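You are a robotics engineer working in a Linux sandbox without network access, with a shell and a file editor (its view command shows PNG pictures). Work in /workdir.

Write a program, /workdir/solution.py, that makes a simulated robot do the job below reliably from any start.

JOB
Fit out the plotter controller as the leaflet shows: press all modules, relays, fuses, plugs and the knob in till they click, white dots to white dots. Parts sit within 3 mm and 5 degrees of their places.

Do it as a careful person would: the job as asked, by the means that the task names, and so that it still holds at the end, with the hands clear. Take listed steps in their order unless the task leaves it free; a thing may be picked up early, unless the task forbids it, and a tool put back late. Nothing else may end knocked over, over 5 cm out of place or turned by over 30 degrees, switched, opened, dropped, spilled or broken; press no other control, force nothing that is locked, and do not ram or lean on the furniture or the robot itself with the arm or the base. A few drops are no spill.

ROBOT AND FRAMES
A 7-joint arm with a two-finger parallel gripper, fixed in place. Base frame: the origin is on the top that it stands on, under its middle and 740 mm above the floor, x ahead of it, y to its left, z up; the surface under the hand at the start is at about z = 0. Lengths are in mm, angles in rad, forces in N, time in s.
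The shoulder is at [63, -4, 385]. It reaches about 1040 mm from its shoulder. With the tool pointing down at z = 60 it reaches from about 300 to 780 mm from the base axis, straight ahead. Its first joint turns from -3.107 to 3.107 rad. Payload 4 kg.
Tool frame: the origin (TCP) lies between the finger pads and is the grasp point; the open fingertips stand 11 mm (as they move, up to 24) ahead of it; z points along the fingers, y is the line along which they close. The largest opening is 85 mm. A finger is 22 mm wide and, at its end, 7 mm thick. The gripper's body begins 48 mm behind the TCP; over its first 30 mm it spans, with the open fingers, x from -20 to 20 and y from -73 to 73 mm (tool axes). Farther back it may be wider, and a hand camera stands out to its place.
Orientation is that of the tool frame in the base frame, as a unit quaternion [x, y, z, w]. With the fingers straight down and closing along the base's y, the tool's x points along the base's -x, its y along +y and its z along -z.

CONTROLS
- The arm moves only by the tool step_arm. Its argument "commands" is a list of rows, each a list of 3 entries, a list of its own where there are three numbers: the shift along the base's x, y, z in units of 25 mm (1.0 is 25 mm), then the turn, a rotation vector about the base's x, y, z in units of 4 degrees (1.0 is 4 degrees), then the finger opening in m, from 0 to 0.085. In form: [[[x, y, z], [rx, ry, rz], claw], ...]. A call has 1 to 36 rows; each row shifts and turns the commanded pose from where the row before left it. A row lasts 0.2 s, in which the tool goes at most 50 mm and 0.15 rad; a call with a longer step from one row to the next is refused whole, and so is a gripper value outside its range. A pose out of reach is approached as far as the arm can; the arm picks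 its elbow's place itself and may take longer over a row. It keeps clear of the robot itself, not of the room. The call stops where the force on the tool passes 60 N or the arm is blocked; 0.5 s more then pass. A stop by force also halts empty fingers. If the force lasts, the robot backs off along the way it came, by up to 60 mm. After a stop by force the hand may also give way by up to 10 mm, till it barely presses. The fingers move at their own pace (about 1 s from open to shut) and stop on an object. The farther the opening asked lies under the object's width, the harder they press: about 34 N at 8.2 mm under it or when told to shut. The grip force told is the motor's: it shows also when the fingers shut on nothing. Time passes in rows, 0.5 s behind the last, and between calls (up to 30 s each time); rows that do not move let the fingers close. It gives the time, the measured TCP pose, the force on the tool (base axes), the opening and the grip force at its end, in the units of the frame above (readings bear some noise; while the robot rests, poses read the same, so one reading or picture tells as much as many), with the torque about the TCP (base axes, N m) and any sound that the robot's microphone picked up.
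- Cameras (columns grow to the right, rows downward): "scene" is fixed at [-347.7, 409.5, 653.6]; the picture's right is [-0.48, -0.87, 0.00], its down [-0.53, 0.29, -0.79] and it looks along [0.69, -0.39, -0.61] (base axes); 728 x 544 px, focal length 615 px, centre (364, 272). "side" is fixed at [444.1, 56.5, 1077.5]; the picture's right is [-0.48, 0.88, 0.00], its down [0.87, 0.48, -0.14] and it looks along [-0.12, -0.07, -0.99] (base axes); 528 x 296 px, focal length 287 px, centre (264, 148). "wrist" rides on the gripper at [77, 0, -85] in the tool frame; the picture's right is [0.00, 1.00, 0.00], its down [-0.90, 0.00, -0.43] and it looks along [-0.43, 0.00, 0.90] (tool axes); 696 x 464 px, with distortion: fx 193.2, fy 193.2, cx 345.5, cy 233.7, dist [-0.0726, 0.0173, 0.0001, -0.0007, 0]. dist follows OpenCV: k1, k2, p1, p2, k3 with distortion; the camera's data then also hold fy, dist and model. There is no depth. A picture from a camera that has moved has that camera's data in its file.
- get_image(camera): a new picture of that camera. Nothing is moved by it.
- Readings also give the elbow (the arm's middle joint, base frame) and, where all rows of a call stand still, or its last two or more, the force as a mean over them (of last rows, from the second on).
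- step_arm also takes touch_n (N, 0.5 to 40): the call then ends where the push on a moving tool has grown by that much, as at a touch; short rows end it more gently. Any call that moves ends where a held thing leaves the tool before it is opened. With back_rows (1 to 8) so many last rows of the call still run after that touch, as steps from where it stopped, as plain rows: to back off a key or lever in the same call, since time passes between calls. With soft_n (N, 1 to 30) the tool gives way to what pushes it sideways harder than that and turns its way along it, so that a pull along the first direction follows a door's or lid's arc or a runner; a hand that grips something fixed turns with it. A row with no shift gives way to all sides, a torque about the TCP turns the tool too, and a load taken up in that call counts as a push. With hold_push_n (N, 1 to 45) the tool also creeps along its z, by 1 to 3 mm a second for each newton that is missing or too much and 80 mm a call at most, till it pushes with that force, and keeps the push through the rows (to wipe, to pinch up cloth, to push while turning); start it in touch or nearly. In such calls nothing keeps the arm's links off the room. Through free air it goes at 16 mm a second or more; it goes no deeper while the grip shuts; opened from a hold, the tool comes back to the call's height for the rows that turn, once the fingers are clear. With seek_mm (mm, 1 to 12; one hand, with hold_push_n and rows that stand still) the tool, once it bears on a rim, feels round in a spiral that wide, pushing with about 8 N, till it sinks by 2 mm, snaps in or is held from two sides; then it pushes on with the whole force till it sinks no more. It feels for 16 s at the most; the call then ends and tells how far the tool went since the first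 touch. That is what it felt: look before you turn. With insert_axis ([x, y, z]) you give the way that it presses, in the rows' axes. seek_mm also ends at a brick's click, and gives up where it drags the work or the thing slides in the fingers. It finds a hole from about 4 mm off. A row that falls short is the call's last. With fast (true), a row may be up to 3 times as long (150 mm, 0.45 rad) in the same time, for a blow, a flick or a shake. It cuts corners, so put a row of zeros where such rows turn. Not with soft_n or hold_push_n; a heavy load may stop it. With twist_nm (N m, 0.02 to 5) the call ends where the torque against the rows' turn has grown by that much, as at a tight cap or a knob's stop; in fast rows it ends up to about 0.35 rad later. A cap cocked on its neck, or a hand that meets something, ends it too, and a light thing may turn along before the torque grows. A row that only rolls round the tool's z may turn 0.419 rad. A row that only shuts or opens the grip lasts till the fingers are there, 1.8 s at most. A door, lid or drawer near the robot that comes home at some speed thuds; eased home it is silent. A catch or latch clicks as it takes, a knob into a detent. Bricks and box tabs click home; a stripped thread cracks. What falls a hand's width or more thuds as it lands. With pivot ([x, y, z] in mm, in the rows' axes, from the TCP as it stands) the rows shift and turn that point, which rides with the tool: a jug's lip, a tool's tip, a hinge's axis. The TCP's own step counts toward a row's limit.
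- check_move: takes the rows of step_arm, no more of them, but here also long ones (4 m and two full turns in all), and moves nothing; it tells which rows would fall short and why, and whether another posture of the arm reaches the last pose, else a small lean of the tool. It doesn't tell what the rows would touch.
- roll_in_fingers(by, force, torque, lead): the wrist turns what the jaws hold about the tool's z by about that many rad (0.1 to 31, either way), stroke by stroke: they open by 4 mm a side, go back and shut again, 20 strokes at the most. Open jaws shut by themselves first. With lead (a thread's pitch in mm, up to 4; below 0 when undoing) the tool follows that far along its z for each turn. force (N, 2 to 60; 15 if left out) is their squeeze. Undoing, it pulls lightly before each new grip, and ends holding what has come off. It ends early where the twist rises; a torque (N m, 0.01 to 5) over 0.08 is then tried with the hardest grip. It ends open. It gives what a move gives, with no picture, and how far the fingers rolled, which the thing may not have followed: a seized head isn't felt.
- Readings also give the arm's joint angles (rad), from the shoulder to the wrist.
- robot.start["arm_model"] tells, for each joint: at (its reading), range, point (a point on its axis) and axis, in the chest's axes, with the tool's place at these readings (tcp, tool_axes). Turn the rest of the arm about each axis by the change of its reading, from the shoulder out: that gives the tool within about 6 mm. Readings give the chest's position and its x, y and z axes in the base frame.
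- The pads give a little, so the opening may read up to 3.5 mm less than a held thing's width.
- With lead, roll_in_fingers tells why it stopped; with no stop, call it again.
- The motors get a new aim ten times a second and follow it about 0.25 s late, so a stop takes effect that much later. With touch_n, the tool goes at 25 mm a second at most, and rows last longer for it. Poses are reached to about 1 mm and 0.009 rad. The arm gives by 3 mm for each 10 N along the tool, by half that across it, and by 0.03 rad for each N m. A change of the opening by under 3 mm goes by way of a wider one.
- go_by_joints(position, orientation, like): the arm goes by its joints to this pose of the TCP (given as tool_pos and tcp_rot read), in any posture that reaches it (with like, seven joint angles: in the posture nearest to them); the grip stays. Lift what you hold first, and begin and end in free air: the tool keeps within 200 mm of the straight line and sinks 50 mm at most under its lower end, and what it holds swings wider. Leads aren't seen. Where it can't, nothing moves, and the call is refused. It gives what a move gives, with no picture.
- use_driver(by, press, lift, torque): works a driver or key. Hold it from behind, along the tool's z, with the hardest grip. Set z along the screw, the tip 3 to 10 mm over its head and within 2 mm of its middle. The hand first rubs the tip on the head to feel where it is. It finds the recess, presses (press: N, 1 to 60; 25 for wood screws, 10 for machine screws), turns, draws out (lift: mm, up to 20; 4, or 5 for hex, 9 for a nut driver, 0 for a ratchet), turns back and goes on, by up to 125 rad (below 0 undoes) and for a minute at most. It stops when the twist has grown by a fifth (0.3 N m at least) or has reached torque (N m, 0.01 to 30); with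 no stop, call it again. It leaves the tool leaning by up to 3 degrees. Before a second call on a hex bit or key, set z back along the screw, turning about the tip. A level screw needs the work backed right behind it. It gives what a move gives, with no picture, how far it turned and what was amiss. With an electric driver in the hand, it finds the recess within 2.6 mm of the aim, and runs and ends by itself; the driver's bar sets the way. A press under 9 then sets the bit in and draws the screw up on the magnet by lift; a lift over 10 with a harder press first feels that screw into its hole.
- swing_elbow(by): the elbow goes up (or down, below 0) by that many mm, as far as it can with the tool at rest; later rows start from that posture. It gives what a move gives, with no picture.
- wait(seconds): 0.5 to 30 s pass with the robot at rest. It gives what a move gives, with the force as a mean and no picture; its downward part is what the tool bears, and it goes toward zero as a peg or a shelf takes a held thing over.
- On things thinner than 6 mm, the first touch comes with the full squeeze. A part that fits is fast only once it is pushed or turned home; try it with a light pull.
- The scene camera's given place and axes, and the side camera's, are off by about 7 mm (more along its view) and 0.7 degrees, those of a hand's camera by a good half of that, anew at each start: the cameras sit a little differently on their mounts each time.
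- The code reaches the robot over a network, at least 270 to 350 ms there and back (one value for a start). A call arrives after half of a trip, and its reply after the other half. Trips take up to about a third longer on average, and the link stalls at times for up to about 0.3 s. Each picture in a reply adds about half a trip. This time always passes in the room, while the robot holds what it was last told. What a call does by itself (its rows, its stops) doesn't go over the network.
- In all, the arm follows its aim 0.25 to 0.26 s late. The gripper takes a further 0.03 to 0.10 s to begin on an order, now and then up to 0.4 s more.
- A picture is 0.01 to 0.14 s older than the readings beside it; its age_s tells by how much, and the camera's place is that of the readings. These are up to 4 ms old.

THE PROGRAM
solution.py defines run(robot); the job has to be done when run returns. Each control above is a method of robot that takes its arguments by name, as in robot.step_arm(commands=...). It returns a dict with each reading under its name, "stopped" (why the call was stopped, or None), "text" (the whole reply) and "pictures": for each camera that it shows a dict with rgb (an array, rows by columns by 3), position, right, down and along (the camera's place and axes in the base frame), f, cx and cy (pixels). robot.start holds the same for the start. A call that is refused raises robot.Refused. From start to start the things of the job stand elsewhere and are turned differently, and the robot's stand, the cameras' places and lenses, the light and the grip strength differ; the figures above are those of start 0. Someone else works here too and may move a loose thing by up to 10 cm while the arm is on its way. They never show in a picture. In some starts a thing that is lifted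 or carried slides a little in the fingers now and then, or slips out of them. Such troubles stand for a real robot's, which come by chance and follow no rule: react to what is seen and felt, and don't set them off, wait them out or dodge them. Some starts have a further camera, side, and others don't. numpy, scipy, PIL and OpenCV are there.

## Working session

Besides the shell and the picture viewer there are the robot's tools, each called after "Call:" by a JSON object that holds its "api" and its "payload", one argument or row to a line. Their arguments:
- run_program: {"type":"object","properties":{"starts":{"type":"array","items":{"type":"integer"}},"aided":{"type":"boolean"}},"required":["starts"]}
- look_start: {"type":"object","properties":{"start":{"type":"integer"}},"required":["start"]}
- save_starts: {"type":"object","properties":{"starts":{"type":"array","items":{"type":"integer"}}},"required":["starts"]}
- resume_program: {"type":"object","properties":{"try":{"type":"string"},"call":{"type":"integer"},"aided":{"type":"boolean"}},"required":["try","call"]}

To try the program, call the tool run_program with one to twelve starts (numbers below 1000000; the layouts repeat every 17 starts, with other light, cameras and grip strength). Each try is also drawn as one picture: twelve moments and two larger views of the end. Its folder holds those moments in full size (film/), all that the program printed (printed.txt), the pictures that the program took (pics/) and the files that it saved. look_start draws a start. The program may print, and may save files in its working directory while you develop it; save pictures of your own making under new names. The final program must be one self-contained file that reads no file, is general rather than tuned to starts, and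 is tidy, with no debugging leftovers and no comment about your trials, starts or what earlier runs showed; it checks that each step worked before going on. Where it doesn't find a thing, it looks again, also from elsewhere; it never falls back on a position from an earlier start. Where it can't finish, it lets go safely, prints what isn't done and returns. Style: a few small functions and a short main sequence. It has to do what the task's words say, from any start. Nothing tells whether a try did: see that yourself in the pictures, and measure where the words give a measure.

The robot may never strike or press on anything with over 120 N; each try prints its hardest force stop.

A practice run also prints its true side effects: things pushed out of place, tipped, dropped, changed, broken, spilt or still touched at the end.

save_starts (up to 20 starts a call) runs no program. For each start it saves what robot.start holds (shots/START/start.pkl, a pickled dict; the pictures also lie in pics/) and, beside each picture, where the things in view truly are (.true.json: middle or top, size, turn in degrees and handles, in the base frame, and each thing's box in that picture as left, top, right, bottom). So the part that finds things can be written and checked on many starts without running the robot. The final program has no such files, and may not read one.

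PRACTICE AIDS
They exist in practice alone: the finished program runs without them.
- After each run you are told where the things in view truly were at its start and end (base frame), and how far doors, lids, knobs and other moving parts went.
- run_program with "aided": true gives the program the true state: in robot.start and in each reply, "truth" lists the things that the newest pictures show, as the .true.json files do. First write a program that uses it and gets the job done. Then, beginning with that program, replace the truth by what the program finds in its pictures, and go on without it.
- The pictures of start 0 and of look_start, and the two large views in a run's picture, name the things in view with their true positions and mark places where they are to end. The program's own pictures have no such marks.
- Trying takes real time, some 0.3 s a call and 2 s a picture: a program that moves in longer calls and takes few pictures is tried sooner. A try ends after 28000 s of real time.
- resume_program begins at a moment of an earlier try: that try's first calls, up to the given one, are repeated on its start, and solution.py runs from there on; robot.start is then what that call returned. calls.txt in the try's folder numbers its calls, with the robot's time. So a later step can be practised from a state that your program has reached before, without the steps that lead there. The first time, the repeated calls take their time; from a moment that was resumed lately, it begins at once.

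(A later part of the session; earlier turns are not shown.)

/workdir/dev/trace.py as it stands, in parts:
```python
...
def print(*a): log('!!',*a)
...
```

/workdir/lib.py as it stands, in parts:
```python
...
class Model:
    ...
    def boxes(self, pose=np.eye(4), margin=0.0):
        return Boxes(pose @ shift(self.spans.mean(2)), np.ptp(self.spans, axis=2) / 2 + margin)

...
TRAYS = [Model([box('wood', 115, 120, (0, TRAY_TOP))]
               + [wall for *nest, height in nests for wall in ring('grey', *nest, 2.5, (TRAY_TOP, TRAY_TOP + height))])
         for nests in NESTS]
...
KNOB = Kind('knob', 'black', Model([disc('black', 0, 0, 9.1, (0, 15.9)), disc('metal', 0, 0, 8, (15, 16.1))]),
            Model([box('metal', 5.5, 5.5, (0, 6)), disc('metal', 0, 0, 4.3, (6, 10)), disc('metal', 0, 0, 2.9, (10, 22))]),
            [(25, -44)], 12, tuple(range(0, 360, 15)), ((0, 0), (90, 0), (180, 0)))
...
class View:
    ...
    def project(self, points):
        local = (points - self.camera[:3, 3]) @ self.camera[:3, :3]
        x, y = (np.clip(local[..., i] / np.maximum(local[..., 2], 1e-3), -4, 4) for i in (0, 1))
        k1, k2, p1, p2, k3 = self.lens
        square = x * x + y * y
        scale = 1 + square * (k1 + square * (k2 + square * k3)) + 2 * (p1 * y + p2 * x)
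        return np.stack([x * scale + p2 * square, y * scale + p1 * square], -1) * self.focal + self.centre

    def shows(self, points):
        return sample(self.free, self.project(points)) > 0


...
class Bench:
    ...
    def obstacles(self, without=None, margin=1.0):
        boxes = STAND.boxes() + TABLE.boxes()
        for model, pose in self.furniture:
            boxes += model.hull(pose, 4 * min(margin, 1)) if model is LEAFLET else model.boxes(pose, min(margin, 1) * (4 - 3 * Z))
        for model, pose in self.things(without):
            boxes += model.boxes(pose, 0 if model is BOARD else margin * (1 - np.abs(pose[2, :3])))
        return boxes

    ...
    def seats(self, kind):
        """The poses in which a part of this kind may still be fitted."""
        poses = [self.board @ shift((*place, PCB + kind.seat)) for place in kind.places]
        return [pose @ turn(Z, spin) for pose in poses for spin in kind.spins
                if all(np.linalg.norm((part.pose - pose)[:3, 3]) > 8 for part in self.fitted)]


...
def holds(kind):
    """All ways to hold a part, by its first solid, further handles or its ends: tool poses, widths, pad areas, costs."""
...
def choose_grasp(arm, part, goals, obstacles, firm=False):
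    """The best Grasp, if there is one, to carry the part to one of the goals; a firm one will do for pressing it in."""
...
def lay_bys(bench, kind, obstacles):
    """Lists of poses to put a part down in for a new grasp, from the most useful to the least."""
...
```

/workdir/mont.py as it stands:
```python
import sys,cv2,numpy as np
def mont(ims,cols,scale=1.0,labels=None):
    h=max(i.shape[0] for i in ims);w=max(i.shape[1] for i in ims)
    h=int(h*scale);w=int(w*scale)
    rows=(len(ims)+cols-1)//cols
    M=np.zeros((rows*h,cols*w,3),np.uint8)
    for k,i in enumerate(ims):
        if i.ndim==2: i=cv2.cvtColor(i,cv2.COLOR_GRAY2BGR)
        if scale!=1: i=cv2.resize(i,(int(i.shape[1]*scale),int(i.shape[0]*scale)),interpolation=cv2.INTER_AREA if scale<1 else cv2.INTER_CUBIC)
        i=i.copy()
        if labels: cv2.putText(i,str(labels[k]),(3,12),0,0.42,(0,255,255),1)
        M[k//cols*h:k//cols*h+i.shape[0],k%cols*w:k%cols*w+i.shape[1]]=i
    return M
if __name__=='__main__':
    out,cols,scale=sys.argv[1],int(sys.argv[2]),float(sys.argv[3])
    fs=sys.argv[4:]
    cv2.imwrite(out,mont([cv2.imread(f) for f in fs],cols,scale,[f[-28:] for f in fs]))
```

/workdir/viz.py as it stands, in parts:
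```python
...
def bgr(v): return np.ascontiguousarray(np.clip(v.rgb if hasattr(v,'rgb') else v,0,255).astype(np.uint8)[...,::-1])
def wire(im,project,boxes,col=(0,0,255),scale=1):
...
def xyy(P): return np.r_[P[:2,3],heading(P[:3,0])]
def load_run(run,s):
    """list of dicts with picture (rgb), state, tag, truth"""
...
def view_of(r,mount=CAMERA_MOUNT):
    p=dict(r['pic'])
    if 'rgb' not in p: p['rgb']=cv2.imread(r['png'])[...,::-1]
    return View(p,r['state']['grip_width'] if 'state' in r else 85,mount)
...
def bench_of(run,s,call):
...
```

```bash
cd /workdir && sed -n '462,506p;529,541p;566,577p;598,609p' runs/021_start1005/log.txt | cut -c1-250; cat > t12.py <<'E'
from viz import *
R=load_run(21,1005);b=bench_of(21,1005,400)
ims=[]
sel=[r for r in R if r['tag']=='pick yellow fuse'][:2]+[r for r in R if r['tag'].startswith('inspect yellow')][3:6]+[r for r in R if r['tag'].startswith('inspect yellow')][9:12]
for r in sel:
    b=bench_of(21,1005,r['call']+(8 if 'insp' in r['tag'] else 0));p=[p for p in b.loose if p.kind.name=='yellow fuse'][0]
    v=view_of(r,b.arm.mount);im=cv2.resize(bgr(v),None,fx=4,fy=4,interpolation=cv2.INTER_CUBIC)
    for m,P in zip(TRAYS,b.trays): wire(im,v.project,m.boxes(P),(0,0,255),4)
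    c=np.int32(v.project(p.middle)*4);im=np.pad(im,((300,300),(300,300),(0,0)))[c[1]+50:c[1]+550,c[0]+50:c[0]+550];ims.append(im)
cv2.imwrite('tmp/a.png',np.vstack([np.hstack(ims[:4]),np.hstack(ims[4:])]))
E
python3 t12.py
```

```text
>> drag
  grasp False 1 None 0.4
  grasp False 1 ('18.8', array([-0.  , -0.99, -0.13]), array([0.  , 0.52, 8.68])) 0.3
  drag [-1. -4. 16.] [-47.26 -47.26   0.  ] lean 10.0 2.4
    #345 step t892/1363 d [0. 0. 0.] g0.0  -> [347.7, 395.5, 93.1] F [0.2, -0.03, 0.0] w 0.0 16.9
    #346 go_b t895/1365 dq 0.03 q [ 0.35  0.73 -0.02  2.21  0.35  0.35  1.92]  -> [355.5, 76.1, 84.9] F [-0.8, 0.6, 0.6] w 0.0 17.4
    #347 step t899/1368 d [  0.44   0.23 -39.59] g0.0 {'touch_n': 4} -> [356.0, 76.2, 44.8] F [0.23, 0.04, 0.25] w 0.0 17.2
    #348 step t900/1369 d [-0.04  0.08  0.31] g0.0  -> [356.1, 76.1, 45.0] F [0.3, -0.4, 0.5] w 0.0 17.0
    #349 step t904/1372 d [  0.   0. -13.] g0.0 {'touch_n': 2} -> [355.6, 76.9, 33.0] F [0.1, 1.1, 0.0] w 0.0 16.9 stopped in row 18: the force on the tool changed by as much as was asked; the commanded pose now lies on the row's line, as far along a
    #350 step t906/1373 d [ 0.  0. -1.] g0.0  -> [355.6, 76.9, 32.9] F [-0.3, 0.1, 2.3] w 0.0 17.2
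    #351 step t912/1380 d [-47.26 -47.26   0.  ] g0.0 {'touch_n': 8} -> [307.6, 28.3, 32.9] F [1.5, 1.6, 3.4] w 0.0 16.6
    #352 step t914/1382 d [ 0.  0. 45.] g0.0  -> [307.3, 28.2, 77.3] F [0.7, 0.1, -0.4] w 0.0 16.8
    #353 step t916/1383 d [0. 0. 0.] g85.0  -> [307.5, 28.3, 77.2] F [-0.21, -0.19, -0.03] w 84.9 0.1
>> near [331.59  52.98  11.4 ]
    #354 go_b t919/1385 dq 0.02 q [ 0.04  0.62 -0.01  2.17  0.02  0.36  2.03]  -> [414.3, 16.7, 124.9] F [0.9, 0.0, 0.3] w 84.9 0.2
    #355 shot 85 near [331.59  52.98  11.4 ]
    #356 go_b t921/1387 dq 0.01 q [ 0.26  0.57  0.01  2.33 -0.01  0.24  1.85]  -> [353.4, 77.1, 124.9] F [0.0, 0.0, -0.1] w 84.9 0.2
    #357 shot 86 near [331.59  52.98  11.4 ]
    #358 go_b t924/1391 dq 0.09 q [-0.04  0.56 -0.04  2.38  0.1   0.2   2.35]  -> [347.2, -0.2, 124.5] F [0.2, -0.1, -0.5] w 84.9 0.0
    #359 shot 87 near [331.59  52.98  11.4 ]
>> inspect yellow [338. 137.  12.]
    #360 go_b t932/1398 dq 0.01 q [0.67 0.92 0.   2.08 0.61 0.72 0.15]  -> [325.4, 60.9, 74.2] F [-0.5, -0.2, 0.3] w 84.9 0.1
    #361 shot 88 inspect yellow [338. 137.  12.]
    #362 go_b t936/1402 dq 0.01 q [ 0.33  0.89  0.04  1.84 -0.15  0.99  0.02]  -> [321.6, 115.5, 101.6] F [0.2, 0.3, 0.3] w 84.9 0.1
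    #363 go_b t940/1404 dq 0.02 q [ 0.03  0.9  -0.02  2.19 -1.01  0.63 -0.09]  -> [317.3, 170.2, 78.8] F [0.2, 0.2, 0.6] w 84.9 0.0
    #364 shot 89 inspect yellow [338. 137.  12.]
    #365 go_b t943/1408 dq 0.01 q [ 0.29  0.9   0.05  1.85 -0.32  1.   -0.27]  -> [318.4, 143.0, 103.8] F [0.6, -0.5, -0.2] w 84.9 0.1
    #366 go_b t950/1412 dq 0.01 q [ 0.88  0.92 -0.01  2.41  1.47  0.57 -0.32]  -> [322.3, 62.1, 78.3] F [0.0, -0.2, -0.5] w 84.9 0.0
    #367 shot 90 inspect yellow [338. 137.  12.]
  rec 3 yellow fuse [336.  133.5  11.4] yaw 172.9 up [0. 1. 0.] m 0.71 lead 11.2 1.6 
== yellow fuse [336.  133.5  11.4] yaw 172.9 up [0. 1. 0.] m 0.71 lead 11.2
  grasp True 2 None 0.3
  grasp False 7 ('18.8', array([-0., -1.,  0.]), array([-0.  , -0.7 , 12.65])) 0.1
>> pick yellow fuse
    #368 step t954/1419 d [0. 0. 0.] g26.3  -> [322.3, 62.2, 78.3] F [0.12, -0.18, 0.13] w 26.8 0.1
    #369 go_b t959/1422 dq 0.06 q [ 0.45  0.69 -0.07  2.19  0.3   0.45 -1.55]  -> [332.7, 117.5, 103.9] F [-0.1, -0.2, -0.1] w 26.8 0.1
    #370 go_b t962/1424 dq 0.09 q [ 0.46  0.72  0.01  2.33 -0.08  0.1  -2.07]  -> [336.1, 136.7, 79.6] F [-0.8, -0.3, 0.4] w 26.8 0.1
    #371 step t964/1425 d [ -0.    -0.   -20.25] g26.3 {'touch_n': 6} -> [336.4, 136.6, 59.5] F [-0.2, -0.3, -0.1] w 26.8 0.1
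    #372 shot 91 pick yellow fuse
  confirm [0.09 0.06]
    #373 step t966/1429 d [  0.13   0.23 -24.75] g26.3 {'touch_n': 6} -> [336.8, 136.5, 37.6] F [-1.64, -1.91, 7.03] w 26.8 0.1 stopped in row 5: the force on the tool changed by as much as was asked; the commanded pose now lies on the row's line, as
!! the fingers met something
    #374 step t968/1430 d [ 0.  0. 45.] g26.3  -> [336.6, 136.6, 82.7] F [-0.1, 0.4, 0.6] w 26.8 0.1
    #375 step t970/1431 d [0. 0. 0.] g85.0  -> [336.6, 136.6, 82.5] F [-0.14, 0.07, -0.06] w 85.1 0.0
>> near [336.8 136.5  37.6]
>> drag
  grasp False 1 ('18.8', array([-0., -1., -0.]), array([-0.  , -0.7 , 12.65])) 0.1
  drag [ 4. 23. 10.] [ -18.73 -106.23    0.  ] lean 0.0 1.7
    #391 step t1011/1473 d [0. 0. 0.] g0.0  -> [339.1, 55.2, 59.4] F [0.23, 0.16, 0.03] w 0.0 16.1
    #392 go_b t1012/1475 dq 0.01 q [ 0.46  0.76 -0.01  2.09  0.21  0.59 -0.04]  -> [339.1, 106.1, 94.9] F [-0.3, -0.2, 0.0] w 0.0 16.6
    #393 go_b t1015/1477 dq 0.02 q [ 0.5   0.72  0.    2.28 -0.01  0.14 -0.31]  -> [340.4, 156.3, 79.3] F [0.8, -0.1, 0.0] w 0.0 16.3
    #394 step t1019/1479 d [ -0.06   0.39 -38.84] g0.0 {'touch_n': 4} -> [340.2, 156.4, 40.5] F [0.06, 0.25, -0.06] w 0.0 16.6
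    #395 step t1022/1482 d [  0.   0. -13.] g0.0 {'touch_n': 2} -> [340.7, 156.5, 32.9] F [-0.2, 0.4, 0.9] w 0.0 16.8 stopped in row 12: the force on the tool changed by as much as was asked; the commanded pose now lies on the row's line, as far alon
    #396 step t1023/1483 d [0. 0. 2.] g0.0  -> [340.7, 156.4, 34.9] F [-0.4, -1.0, -0.1] w 0.0 15.8
    #397 step t1031/1491 d [ -18.73 -106.23    0.  ] g0.0 {'touch_n': 8} -> [319.8, 51.0, 34.3] F [-1.8, 1.2, 0.0] w 0.0 16.8
    #398 step t1033/1493 d [ 0.  0. 45.] g0.0  -> [319.8, 51.2, 80.0] F [0.3, 0.4, 0.4] w 0.0 17.2
    #399 step t1036/1494 d [0. 0. 0.] g85.0  -> [319.8, 51.1, 79.7] F [-0.2, 0.1, 0.22] w 84.6 0.1
>> near [327.41  83.35  11.4 ]
>> pick yellow fuse
    #418 step t1083/1541 d [0. 0. 0.] g26.3  -> [338.6, 34.3, 74.1] F [-0.02, 0.07, -0.1] w 26.0 0.1
    #419 go_b t1087/1544 dq 0.01 q [ 0.18  0.68  0.13  2.24 -0.37  0.43 -0.76]  -> [340.0, 45.6, 103.1] F [-0.4, 0.9, -0.1] w 26.0 0.0
    #420 go_b t1089/1546 dq 0.04 q [ 0.17  0.71  0.    2.4  -0.04  0.03 -0.95]  -> [339.7, 49.0, 80.0] F [-0.4, 0.0, -0.5] w 26.0 0.0
    #421 step t1091/1547 d [ -0.     0.   -20.25] g26.3 {'touch_n': 6} -> [339.2, 49.9, 59.5] F [0.1, -0.6, 0.2] w 26.0 0.0
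    #422 shot 106 pick yellow fuse
  confirm [-0.09  0.17]
    #423 step t1094/1550 d [  0.31  -0.6  -24.75] g26.3 {'touch_n': 6} -> [339.5, 48.9, 37.2] F [-0.4, -0.2, 1.2] w 26.0 0.0 stopped in row 4: the force on the tool changed by as much as was asked; the commanded pose now lies on the row's line, as fa
!! the fingers met something
    #424 step t1095/1552 d [ 0.  0. 45.] g26.3  -> [339.5, 48.7, 81.3] F [-0.2, 0.2, 0.6] w 26.0 0.1
    #425 step t1098/1553 d [0. 0. 0.] g85.0  -> [339.4, 48.7, 81.0] F [-0.14, -0.1, 0.05] w 84.8 0.1
>> near [339.5  48.9  37.2]
>> pick yellow fuse
    #440 step t1131/1584 d [0. 0. 0.] g26.3  -> [278.2, 96.4, 78.7] F [0.1, -0.02, -0.04] w 26.6 0.0
    #441 go_b t1135/1587 dq 0.02 q [ 0.24  0.67  0.14  2.26 -0.38  0.43 -0.72]  -> [324.7, 61.1, 104.4] F [0.6, -1.1, 0.3] w 26.6 0.0
    #442 go_b t1137/1589 dq 0.14 q [ 0.17  0.71  0.    2.4  -0.14  0.03 -0.86]  -> [339.5, 48.9, 79.1] F [1.5, 0.6, 0.6] w 26.6 0.0
    #443 step t1139/1590 d [ -0.     0.   -20.25] g26.3 {'touch_n': 6} -> [339.0, 48.9, 58.6] F [0.3, 0.6, -0.4] w 26.6 0.0
    #444 shot 113 pick yellow fuse
  confirm [-0.08  0.16]
    #445 step t1142/1593 d [  0.35   0.45 -23.85] g26.3 {'touch_n': 6} -> [339.9, 49.3, 37.6] F [-0.22, 0.26, 5.7] w 26.6 0.0 stopped in row 4: the force on the tool changed by as much as was asked; the commanded pose now lies on the row's line, as f
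!! the fingers met something
    #446 step t1143/1594 d [ 0.  0. 45.] g26.3  -> [339.4, 49.2, 81.9] F [0.5, -0.6, 0.4] w 26.6 0.0
    #447 step t1146/1595 d [0. 0. 0.] g85.0  -> [339.3, 49.1, 81.6] F [0.08, 0.12, 0.11] w 85.3 0.0
>> near [339.9  49.3  37.6]
```

View /workdir/tmp/a.png

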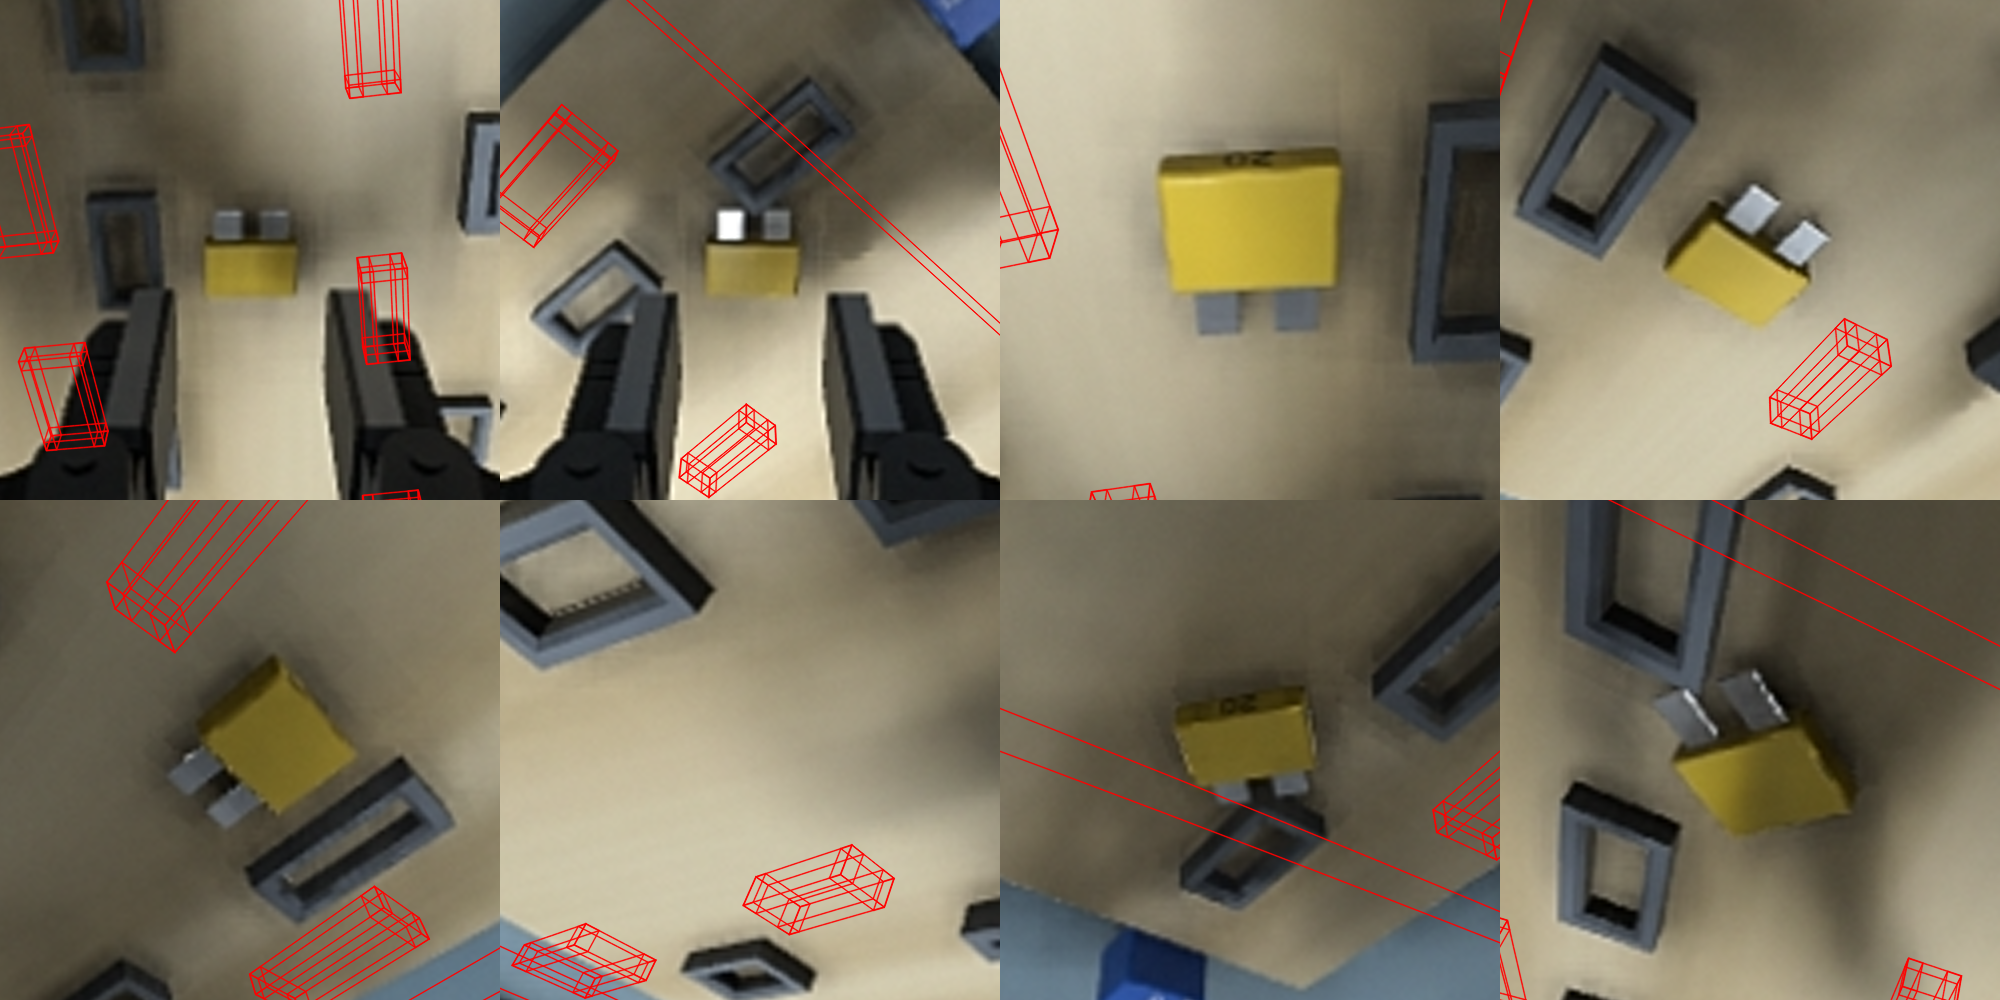

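```bash
cd /workdir && cat > t12.py <<'E'
from viz import *
R=load_run(21,1005);b=bench_of(21,1005,400)
ims=[]
print([xyy(t) for t in b.trays])
vs=[(r,view_of(r,b.arm.mount)) for r in R]
vs=[(r,v) for r,v in vs if v.shows(b.trays[1][None,:3,3])[0] and np.linalg.norm((v.camera-b.trays[1])[:3,3])<330]
print([r['call'] for r,v in vs])
vs=[x for x in vs if x[0]['call']<365]
for r,v in [vs[int(i)] for i in np.linspace(0,len(vs)-1,9)]:
    im=bgr(v)
    for m,P in zip(TRAYS,b.trays): wire(im,v.project,m.boxes(P),(0,0,255))
    cv2.putText(im,f"{r['call']} {r['tag']}",(5,20),0,.6,(0,255,255),2);ims.append(im)
cv2.imwrite('tmp/a.png',np.vstack([np.hstack(ims[i:i+3]) for i in (0,3,6)]))
E
python3 t12.py
```

```text
[array([305.11, 659.34, -89.99]), array([304.76, 140.37, -90.16])]
[22, 32, 34, 38, 40, 53, 64, 67, 69, 71, 73, 78, 123, 126, 142, 153, 162, 166, 169, 261, 339, 355, 357, 359, 361, 364, 367, 372, 377, 379, 381, 384, 388, 390, 401, 403, 405, 407, 413, 415, 417, 427, 429, 431, 433, 439, 449, 451, 453, 455, 460, 470, 472, 474, 476, 481, 491, 493, 495, 497, 499, 501, 511, 513, 515, 518, 547, 549, 551, 553, 559, 564, 594, 686, 688, 690, 695, 697, 702]
```

View /workdir/tmp/a.png

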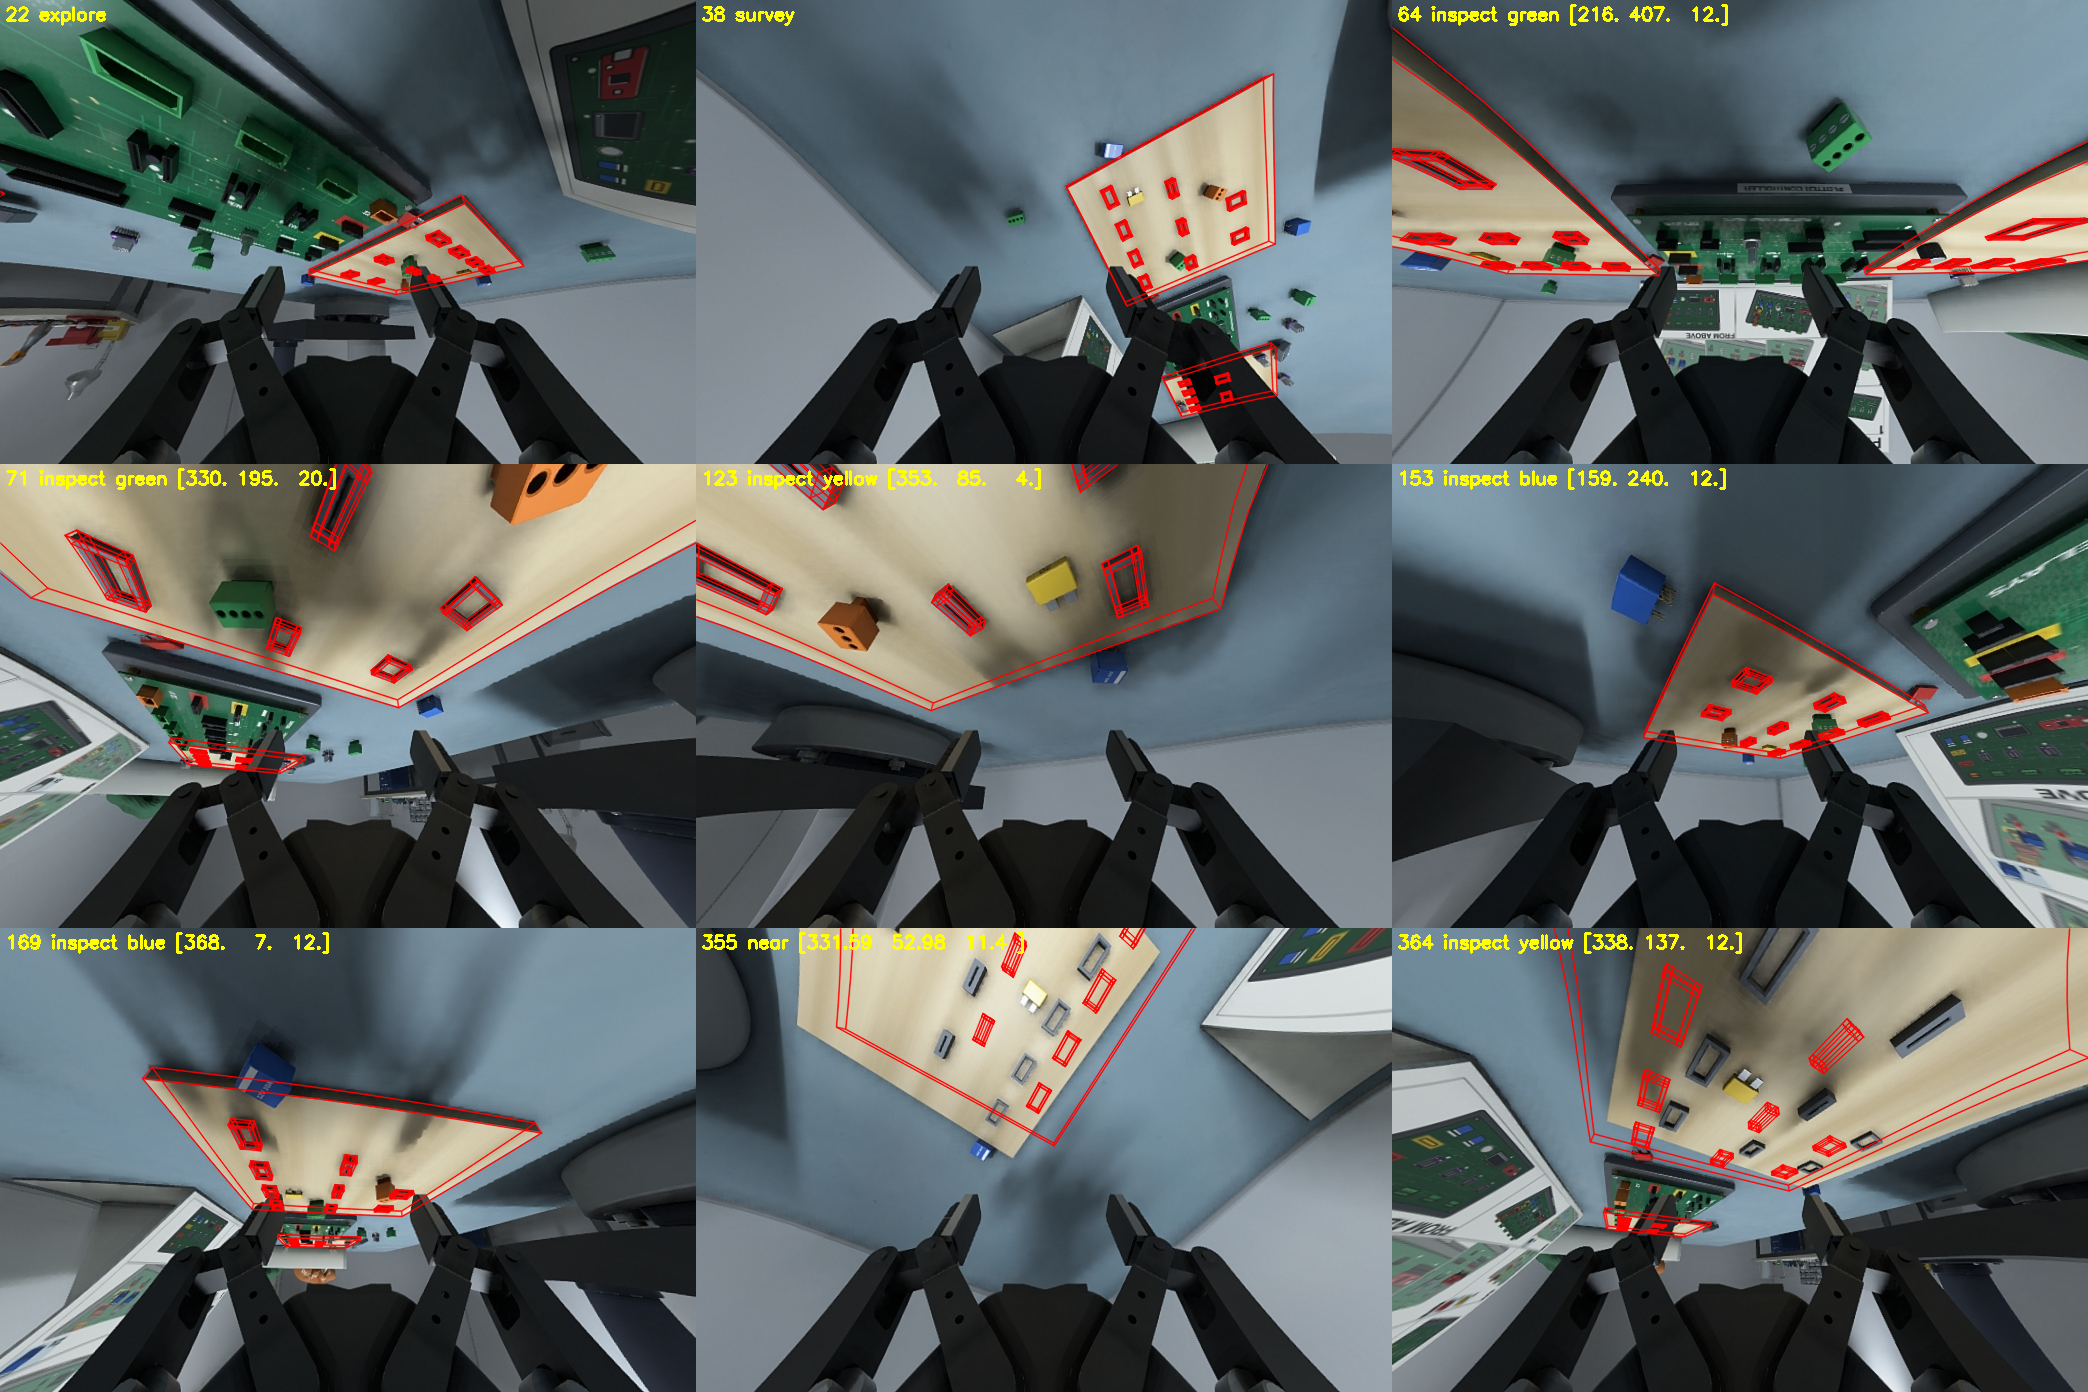

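```bash
cd /workdir && cat > t12.py <<'E'
from viz import *
R=load_run(21,1005);b=bench_of(21,1005,400)
ims=[]
for r in R:
  if r['call'] in (261,339):
    v=view_of(r,b.arm.mount);im=bgr(v)
    for m,P in zip(TRAYS,b.trays): wire(im,v.project,m.boxes(P),(0,0,255))
    cv2.circle(im,np.int32(v.project(np.array([355,76,11.]))),12,(255,0,0))
    cv2.putText(im,f"{r['call']} {r['tag']}",(5,20),0,.6,(0,255,255),2);ims.append(im)
cv2.imwrite('tmp/a.png',np.hstack(ims))
E
python3 t12.py; cat > t13.py <<'E'
from viz import *
import resource
resource.setrlimit(resource.RLIMIT_AS,(2500<<20,2500<<20))
b=bench_of(21,1005,99999);p=[p for p in b.loose if p.kind is KNOB][0];ob=b.obstacles(p,2)
t=time.time();print(len(holds(KNOB)[0]),len(ob.poses))
print(choose_grasp(b.arm,p,b.seats(KNOB),ob,True),time.time()-t)
for goals in lay_bys(b,p.kind,ob): print(len(goals),choose_grasp(b.arm,p,goals,ob),time.time()-t)
print(resource.getrusage(0).ru_maxrss>>10,'MB')
E
export OMP_NUM_THREADS=1 OPENBLAS_NUM_THREADS=1; python3 t13.py 2>&1 | tail -12
```

```text
    print(choose_grasp(b.arm,p,b.seats(KNOB),ob,True),time.time()-t)
          ~~~~~~~~~~~~^^^^^^^^^^^^^^^^^^^^^^^^^^^^^^^
  File "/workdir/lib.py", line 1299, in choose_grasp
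    extra, _ = access(arm, (choices @ poses[rows, None]).reshape(-1, 4, 4), hand_model(width, SWEEP).boxes(), obstacles)
               ~~~~~~^^^^^^^^^^^^^^^^^^^^^^^^^^^^^^^^^^^^^^^^^^^^^^^^^^^^^^^^^^^^^^^^^^^^^^^^^^^^^^^^^^^^^^^^^^^^^^^^^^^
  File "/workdir/lib.py", line 1278, in access
    gaps[rows] = np.minimum(gaps[rows], obstacles.gaps(hand, backed_off(poses[rows], share), 4))
                                        ~~~~~~~~~~~~~~^^^^^^^^^^^^^^^^^^^^^^^^^^^^^^^^^^^^^^^^^
  File "/workdir/lib.py", line 122, in gaps
    apart = (np.abs(axes @ relative[:, :3, 3:]) - np.abs(axes) @ self.halves[box, :, None]
                                                  ~~~~~~~~~~~~~^~~~~~~~~~~~~~~~~~~~~~~~~~~
numpy._core._exceptions._ArrayMemoryError: Unable to allocate 236. MiB for an array with shape (2062959, 15, 1) and data type float64
```

View /workdir/tmp/a.png

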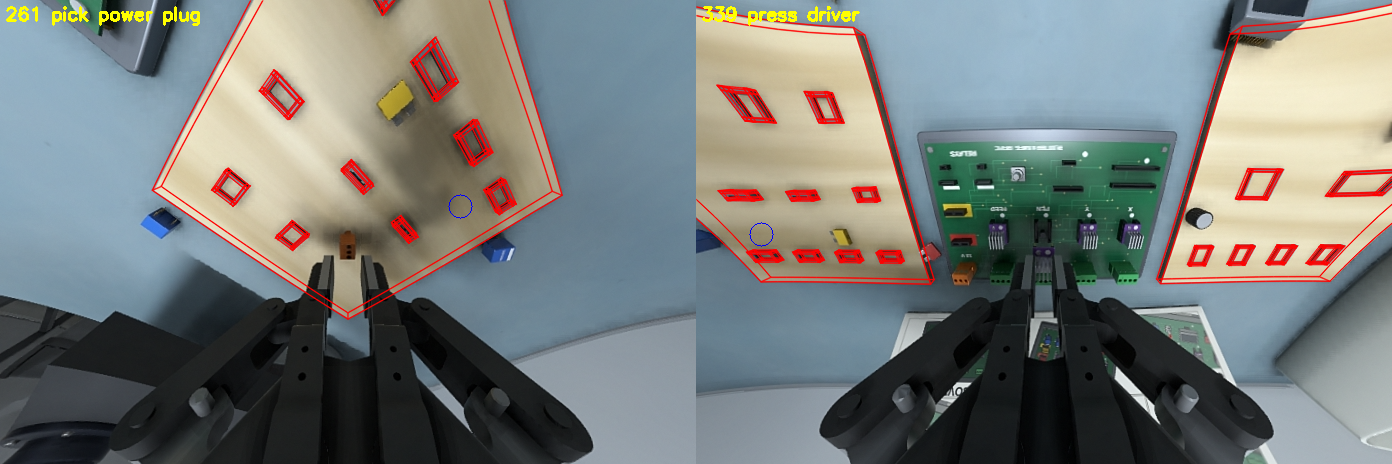

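```bash
cd /workdir && grep -B26 -A45 "did not click" runs/021_start1000/log.txt | cut -c1-330; echo; grep -B14 -A32 "met something" runs/021_start1008/log.txt | cut -c1-200
```

```text
    #554 shot 111 pick processor
  confirm [0.01 0.  ]
    #555 step t1334/1829 d [  1.34   0.52 -23.64] g25.3 {'touch_n': 6} -> [268.7, 757.9, 43.6] F [0.23, -0.08, -0.36] w 24.9 0.1
    #556 step t1335/1830 d [-0.64  0.67  0.1 ] g25.3  -> [268.2, 759.1, 44.4] F [0.1, -0.6, -0.4] w 25.5 0.1
    #557 step t1336/1831 d [-0.34 -0.05 -0.38] g25.3  -> [268.1, 759.1, 43.6] F [-1.0, -0.1, 0.1] w 24.8 0.1
    #558 step t1338/1832 d [-0.28 -0.05  0.1 ] g25.3  -> [268.1, 759.1, 43.7] F [0.1, -0.9, -1.2] w 24.8 0.1
    #559 step t1339/1833 d [-0.28 -0.05  0.04] g25.3  -> [267.5, 759.7, 43.8] F [-0.7, 0.3, -0.4] w 24.8 0.0
    #560 step t1340/1834 d [ 0.08 -0.41 -0.02] g25.3  -> [266.9, 759.7, 45.2] F [0.8, 0.0, 0.9] w 25.3 0.2
    #561 step t1341/1834 d [ 0.44 -0.41 -0.86] g25.3  -> [267.0, 759.5, 43.8] F [-0.4, 0.1, 1.0] w 24.6 0.0
    #562 step t1343/1836 d [0. 0. 0.] g0.0  -> [267.0, 759.6, 44.1] F [0.14, 0.12, 0.35] w 18.0 25.3
    #563 step t1345/1837 d [0. 0. 6.] g0.0  -> [268.2, 759.2, 50.4] F [0.01, -0.04, 0.23] w 18.0 24.6
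    #564 step t1347/1839 d [ 0.  0. 39.] g0.0  -> [266.8, 759.5, 88.4] F [-0.2, -0.4, -0.3] w 18.0 24.5
  held [-3.33  0.   31.88]
>> press processor
    #565 go_b t1350/1843 dq 0.01 q [ 1.42  1.26 -0.    0.64  0.34  1.41  1.01]  -> [255.5, 627.3, 119.9] F [0.4, 0.3, -0.5] w 18.0 25.5
    #566 go_b t1353/1846 dq 0.01 q [ 1.29  1.25 -0.01  0.82  0.15  1.58  0.24]  -> [242.6, 494.9, 102.4] F [0.3, 0.4, -0.5] w 18.0 24.6
    #567 shot 112 press processor
  marks 9 [-0.26  0.31 -0.18]
    #568 step t1356/1854 d [  0.43   0.33 -36.21] g0.0 {'touch_n': 8} -> [243.3, 494.4, 65.6] F [0.11, 0.07, 0.06] w 18.0 24.7
    #569 step t1358/1856 d [-0.16  0.5   0.36] g0.0  -> [242.5, 495.5, 65.3] F [0.1, 0.8, -0.3] w 18.0 25.1
    #570 step t1359/1859 d [ 0.32 -0.16  0.54] g0.0  -> [242.8, 494.6, 66.4] F [0.1, 0.1, -0.3] w 18.0 24.6
    #571 step t1360/1862 d [ 0.14  0.38 -0.12] g0.0  -> [243.0, 495.3, 66.3] F [-0.4, -0.5, -0.6] w 18.0 24.5
    #572 step t1364/1874 d [  0.    0.  -18.2] g0.0 {'touch_n': 20} -> [244.8, 496.5, 61.5] F [0.0, 0.4, 0.8] w 18.0 24.2 stopped in row 16: the force on the tool changed by as much as was asked; the commanded pose now lies on the row's line, as far along as the tool got
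    #573 step t1365/1877 d [0. 0. 4.] g0.0  -> [243.4, 496.5, 65.8] F [0.5, -0.3, -0.1] w 18.0 24.4
    #574 step t1376/1914 d [0. 0. 0.] g0.0 {'hold_push_n': 22, 'seek_mm': 4, 'insert_axis': [0, 0, -1]} -> [242.7, 497.6, 55.6] F [-1.0, -1.45, 9.24] w 18.0 24.3 the tool went since the first touch: [-0.7, 1.1, -5.7] stopped in row 20: it sank and bears again, or is held from two sides; the commanded pose is now the measured one
    #575 step t1379/1922 d [ 0.  0. -9.] g0.0 {'touch_n': 14} -> [242.8, 497.7, 55.5] F [-0.1, -1.3, 1.5] w 18.0 24.2 stopped in row 9: the force on the tool changed by as much as was asked; the commanded pose now lies on the row's line, as far along as the tool got
!! the processor did not click
    #576 step t1381/1926 d [ 0.  0. 45.] g0.0  -> [243.2, 497.3, 100.8] F [-0.1, 0.1, -0.1] w 18.0 24.7
>> put
    #577 go_b t1382/1929 dq 0.02 q [ 1.49  1.25 -0.02  0.9   0.05  1.52  0.06]  -> [110.0, 505.3, 79.8] F [0.6, -0.4, 0.6] w 18.0 24.8
    #578 step t1385/1932 d [  0.12   0.72 -36.71] g0.0 {'touch_n': 6} -> [110.1, 505.7, 44.0] F [0.05, 0.05, -0.05] w 18.0 24.5
    #579 step t1386/1933 d [ 0.01  0.19 -0.54] g0.0  -> [109.8, 505.8, 42.5] F [0.2, 0.2, -0.6] w 18.0 24.9
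    #580 step t1388/1935 d [0.19 0.13 0.36] g0.0  -> [110.9, 506.2, 43.1] F [0.3, -0.4, 0.9] w 18.0 24.3
    #581 step t1389/1936 d [-0.47 -0.11 -0.  ] g0.0  -> [109.5, 506.1, 42.7] F [-1.1, -0.5, 0.2] w 18.0 24.6
    #582 step t1390/1938 d [ 0.37 -0.05  0.24] g0.0  -> [109.8, 506.9, 43.8] F [-0.4, 0.6, -0.3] w 18.0 25.1
    #583 step t1392/1939 d [ 0.19 -0.53 -0.42] g0.0  -> [110.8, 506.0, 43.5] F [-1.1, 0.0, -0.7] w 18.0 24.6
    #584 step t1393/1941 d [-0.41  0.01 -0.24] g0.0  -> [109.7, 506.2, 42.6] F [-0.2, 0.0, -0.5] w 18.0 24.4
    #585 step t1396/1945 d [  0.   0. -14.] g0.0 {'touch_n': 2.5} -> [109.8, 506.4, 33.2] F [0.4, -0.2, 0.4] w 18.0 24.6 stopped in row 15: the force on the tool changed by as much as was asked; the commanded pose now lies on the row's line, as far along as the tool got
    #586 step t1398/1946 d [0. 0. 0.] g24.5  -> [109.8, 506.4, 33.2] F [-0.02, -0.07, 0.22] w 24.6 0.1
    #587 step t1400/1947 d [ 0.  0. 45.] g24.5  -> [110.3, 505.6, 78.6] F [-0.1, 0.5, -0.2] w 24.6 0.0
    #588 step t1402/1949 d [0. 0. 0.] g85.0  -> [110.3, 505.4, 78.2] F [0.12, -0.16, 0.09] w 85.0 0.1
>> near [110.12 486.96   0.  ]
    #589 go_b t1404/1950 dq 0.01 q [ 1.36  1.11 -0.    0.95  0.02  1.69  0.03]  -> [165.9, 466.6, 172.1] F [0.0, 1.5, -0.5] w 85.0 0.1
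    #590 shot 113 near [110.12 486.96   0.  ]
    #591 go_b t1407/1954 dq 0.00 q [ 1.47  0.93 -0.    1.27 -0.02  1.29 -0.06]  -> [98.2, 483.9, 160.9] F [0.0, 0.1, -0.2] w 85.0 0.1
    #592 shot 114 near [110.12 486.96   0.  ]
    #593 go_b t1410/1957 dq 0.03 q [ 1.51  0.75 -0.03  1.7  -0.03  1.04 -0.12]  -> [57.7, 383.4, 160.5] F [0.4, -0.9, 0.2] w 85.0 0.0
    #594 shot 115 near [110.12 486.96   0.  ]
>> inspect red [110. 477.  12.]
    #595 go_b t1413/1961 dq 0.01 q [ 1.31  1.14 -0.    1.32 -0.35  1.22 -0.4 ]  -> [71.8, 446.1, 60.7] F [0.6, 0.5, 0.5] w 85.0 0.0
    #596 shot 116 inspect red [110. 477.  12.]
    #597 go_b t1416/1964 dq 0.03 q [ 1.46  1.09 -0.03  1.3  -0.01  1.3  -0.08]  -> [89.7, 422.9, 87.0] F [-0.9, 0.7, -0.4] w 85.0 0.1
    #598 go_b t1418/1965 dq 0.02 q [1.66 1.1  0.02 1.43 0.26 1.18 0.28]  -> [106.1, 400.1, 61.0] F [0.3, 0.4, 0.5] w 85.0 0.1
    #599 shot 117 inspect red [110. 477.  12.]
    #600 go_b t1421/1969 dq 0.04 q [ 1.33  1.04  0.03  1.46 -0.38  1.15 -0.09]  -> [71.2, 430.7, 86.2] F [0.9, 0.3, -0.4] w 85.0 0.0
    #601 go_b t1425/1972 dq 0.03 q [ 1.21  0.98 -0.03  1.92 -1.23  0.63 -0.41]  -> [35.3, 460.9, 60.8] F [-0.6, 0.0, -0.6] w 85.0 0.1
    #602 shot 118 inspect red [110. 477.  12.]
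  rec 3 red fuse [110.5 492.5  11.4] yaw -173.6 up [0. 1. 0.] m 0.40 lead 0.2 1.8 
  rec 3 processor [110.3 487.5   9.8] yaw -89.7 up [-0. -0.  1.] m 0.79 lead 24.8 6.0 
== processor [110.3 487.5   9.8] yaw -89.7 up [-0. -0.  1.] m 0.79 lead 24.8
  grasp True 1 ('17.8', array([ 0.,  0., -1.]), array([0.  , 0.  , 8.35])) 0.0
>> pick processor
    #603 step t1436/1988 d [0. 0. 0.] g25.3  -> [35.3, 460.9, 60.9] F [0.04, -0.05, -0.25] w 25.0 0.0
    #604 go_b t1439/1991 dq 0.01 q [ 1.42  0.86  0.04  1.67 -0.3   0.71 -0.04]  -> [91.0, 480.5, 99.0] F [-1.3, 0.1, -0.5] w 25.0 0.1
    #605 go_b t1441/1992 dq 0.01 q [ 1.46  0.87 -0.01  1.71  0.01  0.55  0.11]  -> [111.0, 486.6, 77.6] F [-0.2, 0.3, -0.1] w 25.0 0.1
    #606 step t1443/1994 d [  0.     0.   -20.25] g25.3 {'touch_n': 6} -> [110.9, 485.8, 57.3] F [-0.6, 0.5, -0.8] w 25.0 0.1
    #607 shot 119 pick processor
  confirm [0.  0.1]
    #608 step t1446/1997 d [ -0.57   1.45 -24.25] g25.3 {'touch_n': 6} -> [109.8, 487.9, 32.8] F [-0.27, -0.05, -0.39] w 25.0 0.1
    #609 step t1447/1997 d [ 0.32 -0.39  0.15] g25.3  -> [109.9, 488.1, 33.0] F [0.5, -0.7, 0.6] w 25.0 0.0
    #610 step t1448/1998 d [ 0.26 -0.51  0.03] g25.3  -> [109.9, 488.0, 33.0] F [0.2, 0.3, -0.2] w 25.0 0.2
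    #611 step t1450/1999 d [ 0.26 -0.45  0.03] g25.3  -> [109.8, 486.9, 33.2] F [0.9, -0.3, -1.1] w 25.0 0.0

    #716 step t1694/2350 d [  0.   0. -14.] g0.0 {'touch_n': 2.5} -> [379.1, 340.7, 29.1] F [0.3, 0.1, 1.3] w 17.9 24.1 stopped in row 13: the force on the tool changed by as much as was asked; the co
    #717 step t1696/2351 d [0. 0. 0.] g24.4  -> [379.1, 340.8, 29.0] F [0.23, -0.02, 0.08] w 24.0 0.1
    #718 step t1697/2352 d [ 0.  0. 45.] g24.4  -> [377.6, 339.6, 73.1] F [0.4, -0.9, 0.2] w 24.0 0.0
== knob [379.1 345.    9.1] yaw 180.0 up [0. 1. 0.] m 1.00 lead 9.0
  grasp True 24 ('18.2', array([ 0.5 ,  0.  , -0.87]), array([-6.58,  0.  ,  3.34])) 1.1
>> pick knob
    #719 step t1700/2355 d [0. 0. 0.] g25.7  -> [377.6, 339.5, 72.9] F [0.11, 0.13, 0.12] w 26.1 0.1
    #720 go_b t1703/2356 dq 0.03 q [ 0.83  0.9   0.07  1.57 -0.14  0.87 -2.17]  -> [377.2, 345.4, 97.7] F [-0.4, 0.1, 1.0] w 26.1 0.0
    #721 go_b t1705/2357 dq 0.03 q [ 0.94  1.06  0.06  1.25  0.07  1.26 -2.4 ]  -> [376.1, 350.3, 97.3] F [-0.3, -0.6, -0.5] w 26.1 0.1
    #722 go_b t1708/2359 dq 0.05 q [ 1.17  1.56  0.05  0.57  0.49  1.94 -2.92]  -> [374.6, 361.8, 71.7] F [-0.4, 0.3, -0.2] w 26.1 0.1
    #723 step t1710/2360 d [ -0.    -0.   -20.25] g25.7 {'touch_n': 6} -> [374.5, 359.9, 51.8] F [-0.8, -0.4, -0.8] w 26.1 0.0
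    #724 shot 134 pick knob
  confirm [-0.16  0.52]
    #725 step t1712/2362 d [ -0.38   1.78 -24.72] g25.7 {'touch_n': 6} -> [375.4, 363.2, 29.6] F [2.67, -0.11, 4.49] w 26.5 0.7 stopped in row 5: the force on the tool changed by as much as was asked;
!! the fingers met something
    #726 step t1714/2364 d [ 0.  0. 45.] g25.7  -> [375.7, 363.3, 75.2] F [-0.2, -0.5, -0.4] w 26.0 0.1
    #727 step t1716/2365 d [0. 0. 0.] g85.0  -> [375.7, 363.2, 75.0] F [0.08, 0.24, 0.01] w 84.8 0.0
>> near [375.4 363.2  29.6]
    #728 go_b t1721/2367 dq 0.02 q [ 0.82  0.86  0.02  1.45 -0.02  0.83 -2.54]  -> [441.6, 400.4, 136.5] F [-0.5, 0.2, 0.3] w 84.8 0.2
    #729 shot 135 near [375.4 363.2  29.6]
    #730 go_b t1724/2370 dq 0.03 q [ 0.96  0.87 -0.02  1.44  0.03  0.83 -2.39]  -> [368.0, 460.4, 135.8] F [0.0, -0.1, -0.1] w 84.8 0.0
    #731 shot 136 near [375.4 363.2  29.6]
    #732 go_b t1726/2373 dq 0.04 q [ 0.93  0.71  0.03  1.81 -0.04  0.61 -2.61]  -> [342.5, 360.1, 136.2] F [-0.7, 0.7, -0.8] w 84.8 0.1
    #733 shot 137 near [375.4 363.2  29.6]
>> inspect black [389. 347.   4.]
    #734 go_b t1734/2380 dq 0.02 q [ 0.57  1.02 -0.02  1.67 -0.81  0.84 -0.62]  -> [338.9, 389.0, 72.1] F [-0.7, -0.1, 0.0] w 84.8 0.1
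    #735 shot 138 inspect black [389. 347.   4.]
    #736 go_b t1739/2384 dq 0.01 q [ 0.78  1.03  0.01  1.3  -0.06  1.21 -0.02]  -> [380.7, 339.0, 97.1] F [0.5, -0.3, -0.2] w 84.8 0.0
    #737 go_b t1742/2386 dq 0.01 q [1.02 1.04 0.01 1.57 0.65 0.96 0.58]  -> [423.1, 290.7, 71.4] F [-0.1, -0.2, 0.1] w 84.8 0.1
    #738 shot 139 inspect black [389. 347.   4.]
    #739 go_b t1747/2389 dq 0.06 q [ 0.83  0.79 -0.02  1.86  0.46  0.41  1.75]  -> [416.1, 328.4, 99.3] F [-0.5, -0.1, 0.0] w 84.8 0.1
    #740 go_b t1750/2391 dq 0.15 q [ 0.88  0.76  0.1   2.06  0.49 -0.02  2.11]  -> [413.7, 346.9, 101.0] F [0.1, 0.3, 0.9] w 84.8 0.0
    #741 go_b t1752/2393 dq 0.05 q [ 1.08  0.92  0.3   2.24  0.14 -0.6   2.73]  -> [410.2, 365.3, 77.3] F [-0.4, 0.4, 0.5] w 84.8 0.1
    #742 shot 140 inspect black [389. 347.   4.]
  rec 3 display [385.  341.4  15.9] yaw 42.2 up [-0.93  0.23  0.29] m 0.13 lead 2.8 4.6 
  rec 3 knob [385.6 345.6   9.1] yaw 179.8 up [0. 1. 0.] m 0.89 lead 9.6 2.3 
== knob [385.6 345.6   9.1] yaw 179.8 up [0. 1. 0.] m 0.89 lead 9.6
  grasp True 24 None 1.0
  grasp False 24 ('18.2', array([ 0.71, -0.  , -0.71]), array([-1.48,  0.  ,  9.43])) 6.6
>> pick knob
    #743 step t1770/2418 d [0. 0. 0.] g25.7  -> [410.3, 365.3, 77.3] F [-0.05, -0.01, -0.03] w 25.0 0.1
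    #744 go_b t1773/2421 dq 0.03 q [1.06 0.78 0.21 1.98 0.19 0.12 2.21]  -> [403.8, 365.3, 102.0] F [0.5, -0.2, 0.0] w 25.0 0.1
    #745 go_b t1778/2423 dq 0.02 q [1.07 1.06 0.05 1.29 0.32 1.19 1.  ]  -> [391.6, 365.2, 99.0] F [0.8, -0.4, 0.5] w 25.0 0.0
    #746 go_b t1780/2426 dq 0.01 q [ 1.06  1.36 -0.    0.83  0.35  1.66  0.41]  -> [385.3, 363.8, 72.4] F [0.2, 1.0, -0.3] w 25.0 0.0
    #747 step t1782/2427 d [ -0.     0.   -20.25] g25.7 {'touch_n': 6} -> [385.5, 362.7, 50.6] F [0.5, 0.7, 0.0] w 25.0 0.2
    #748 shot 141 pick knob
  confirm [-0.03  0.64]
```

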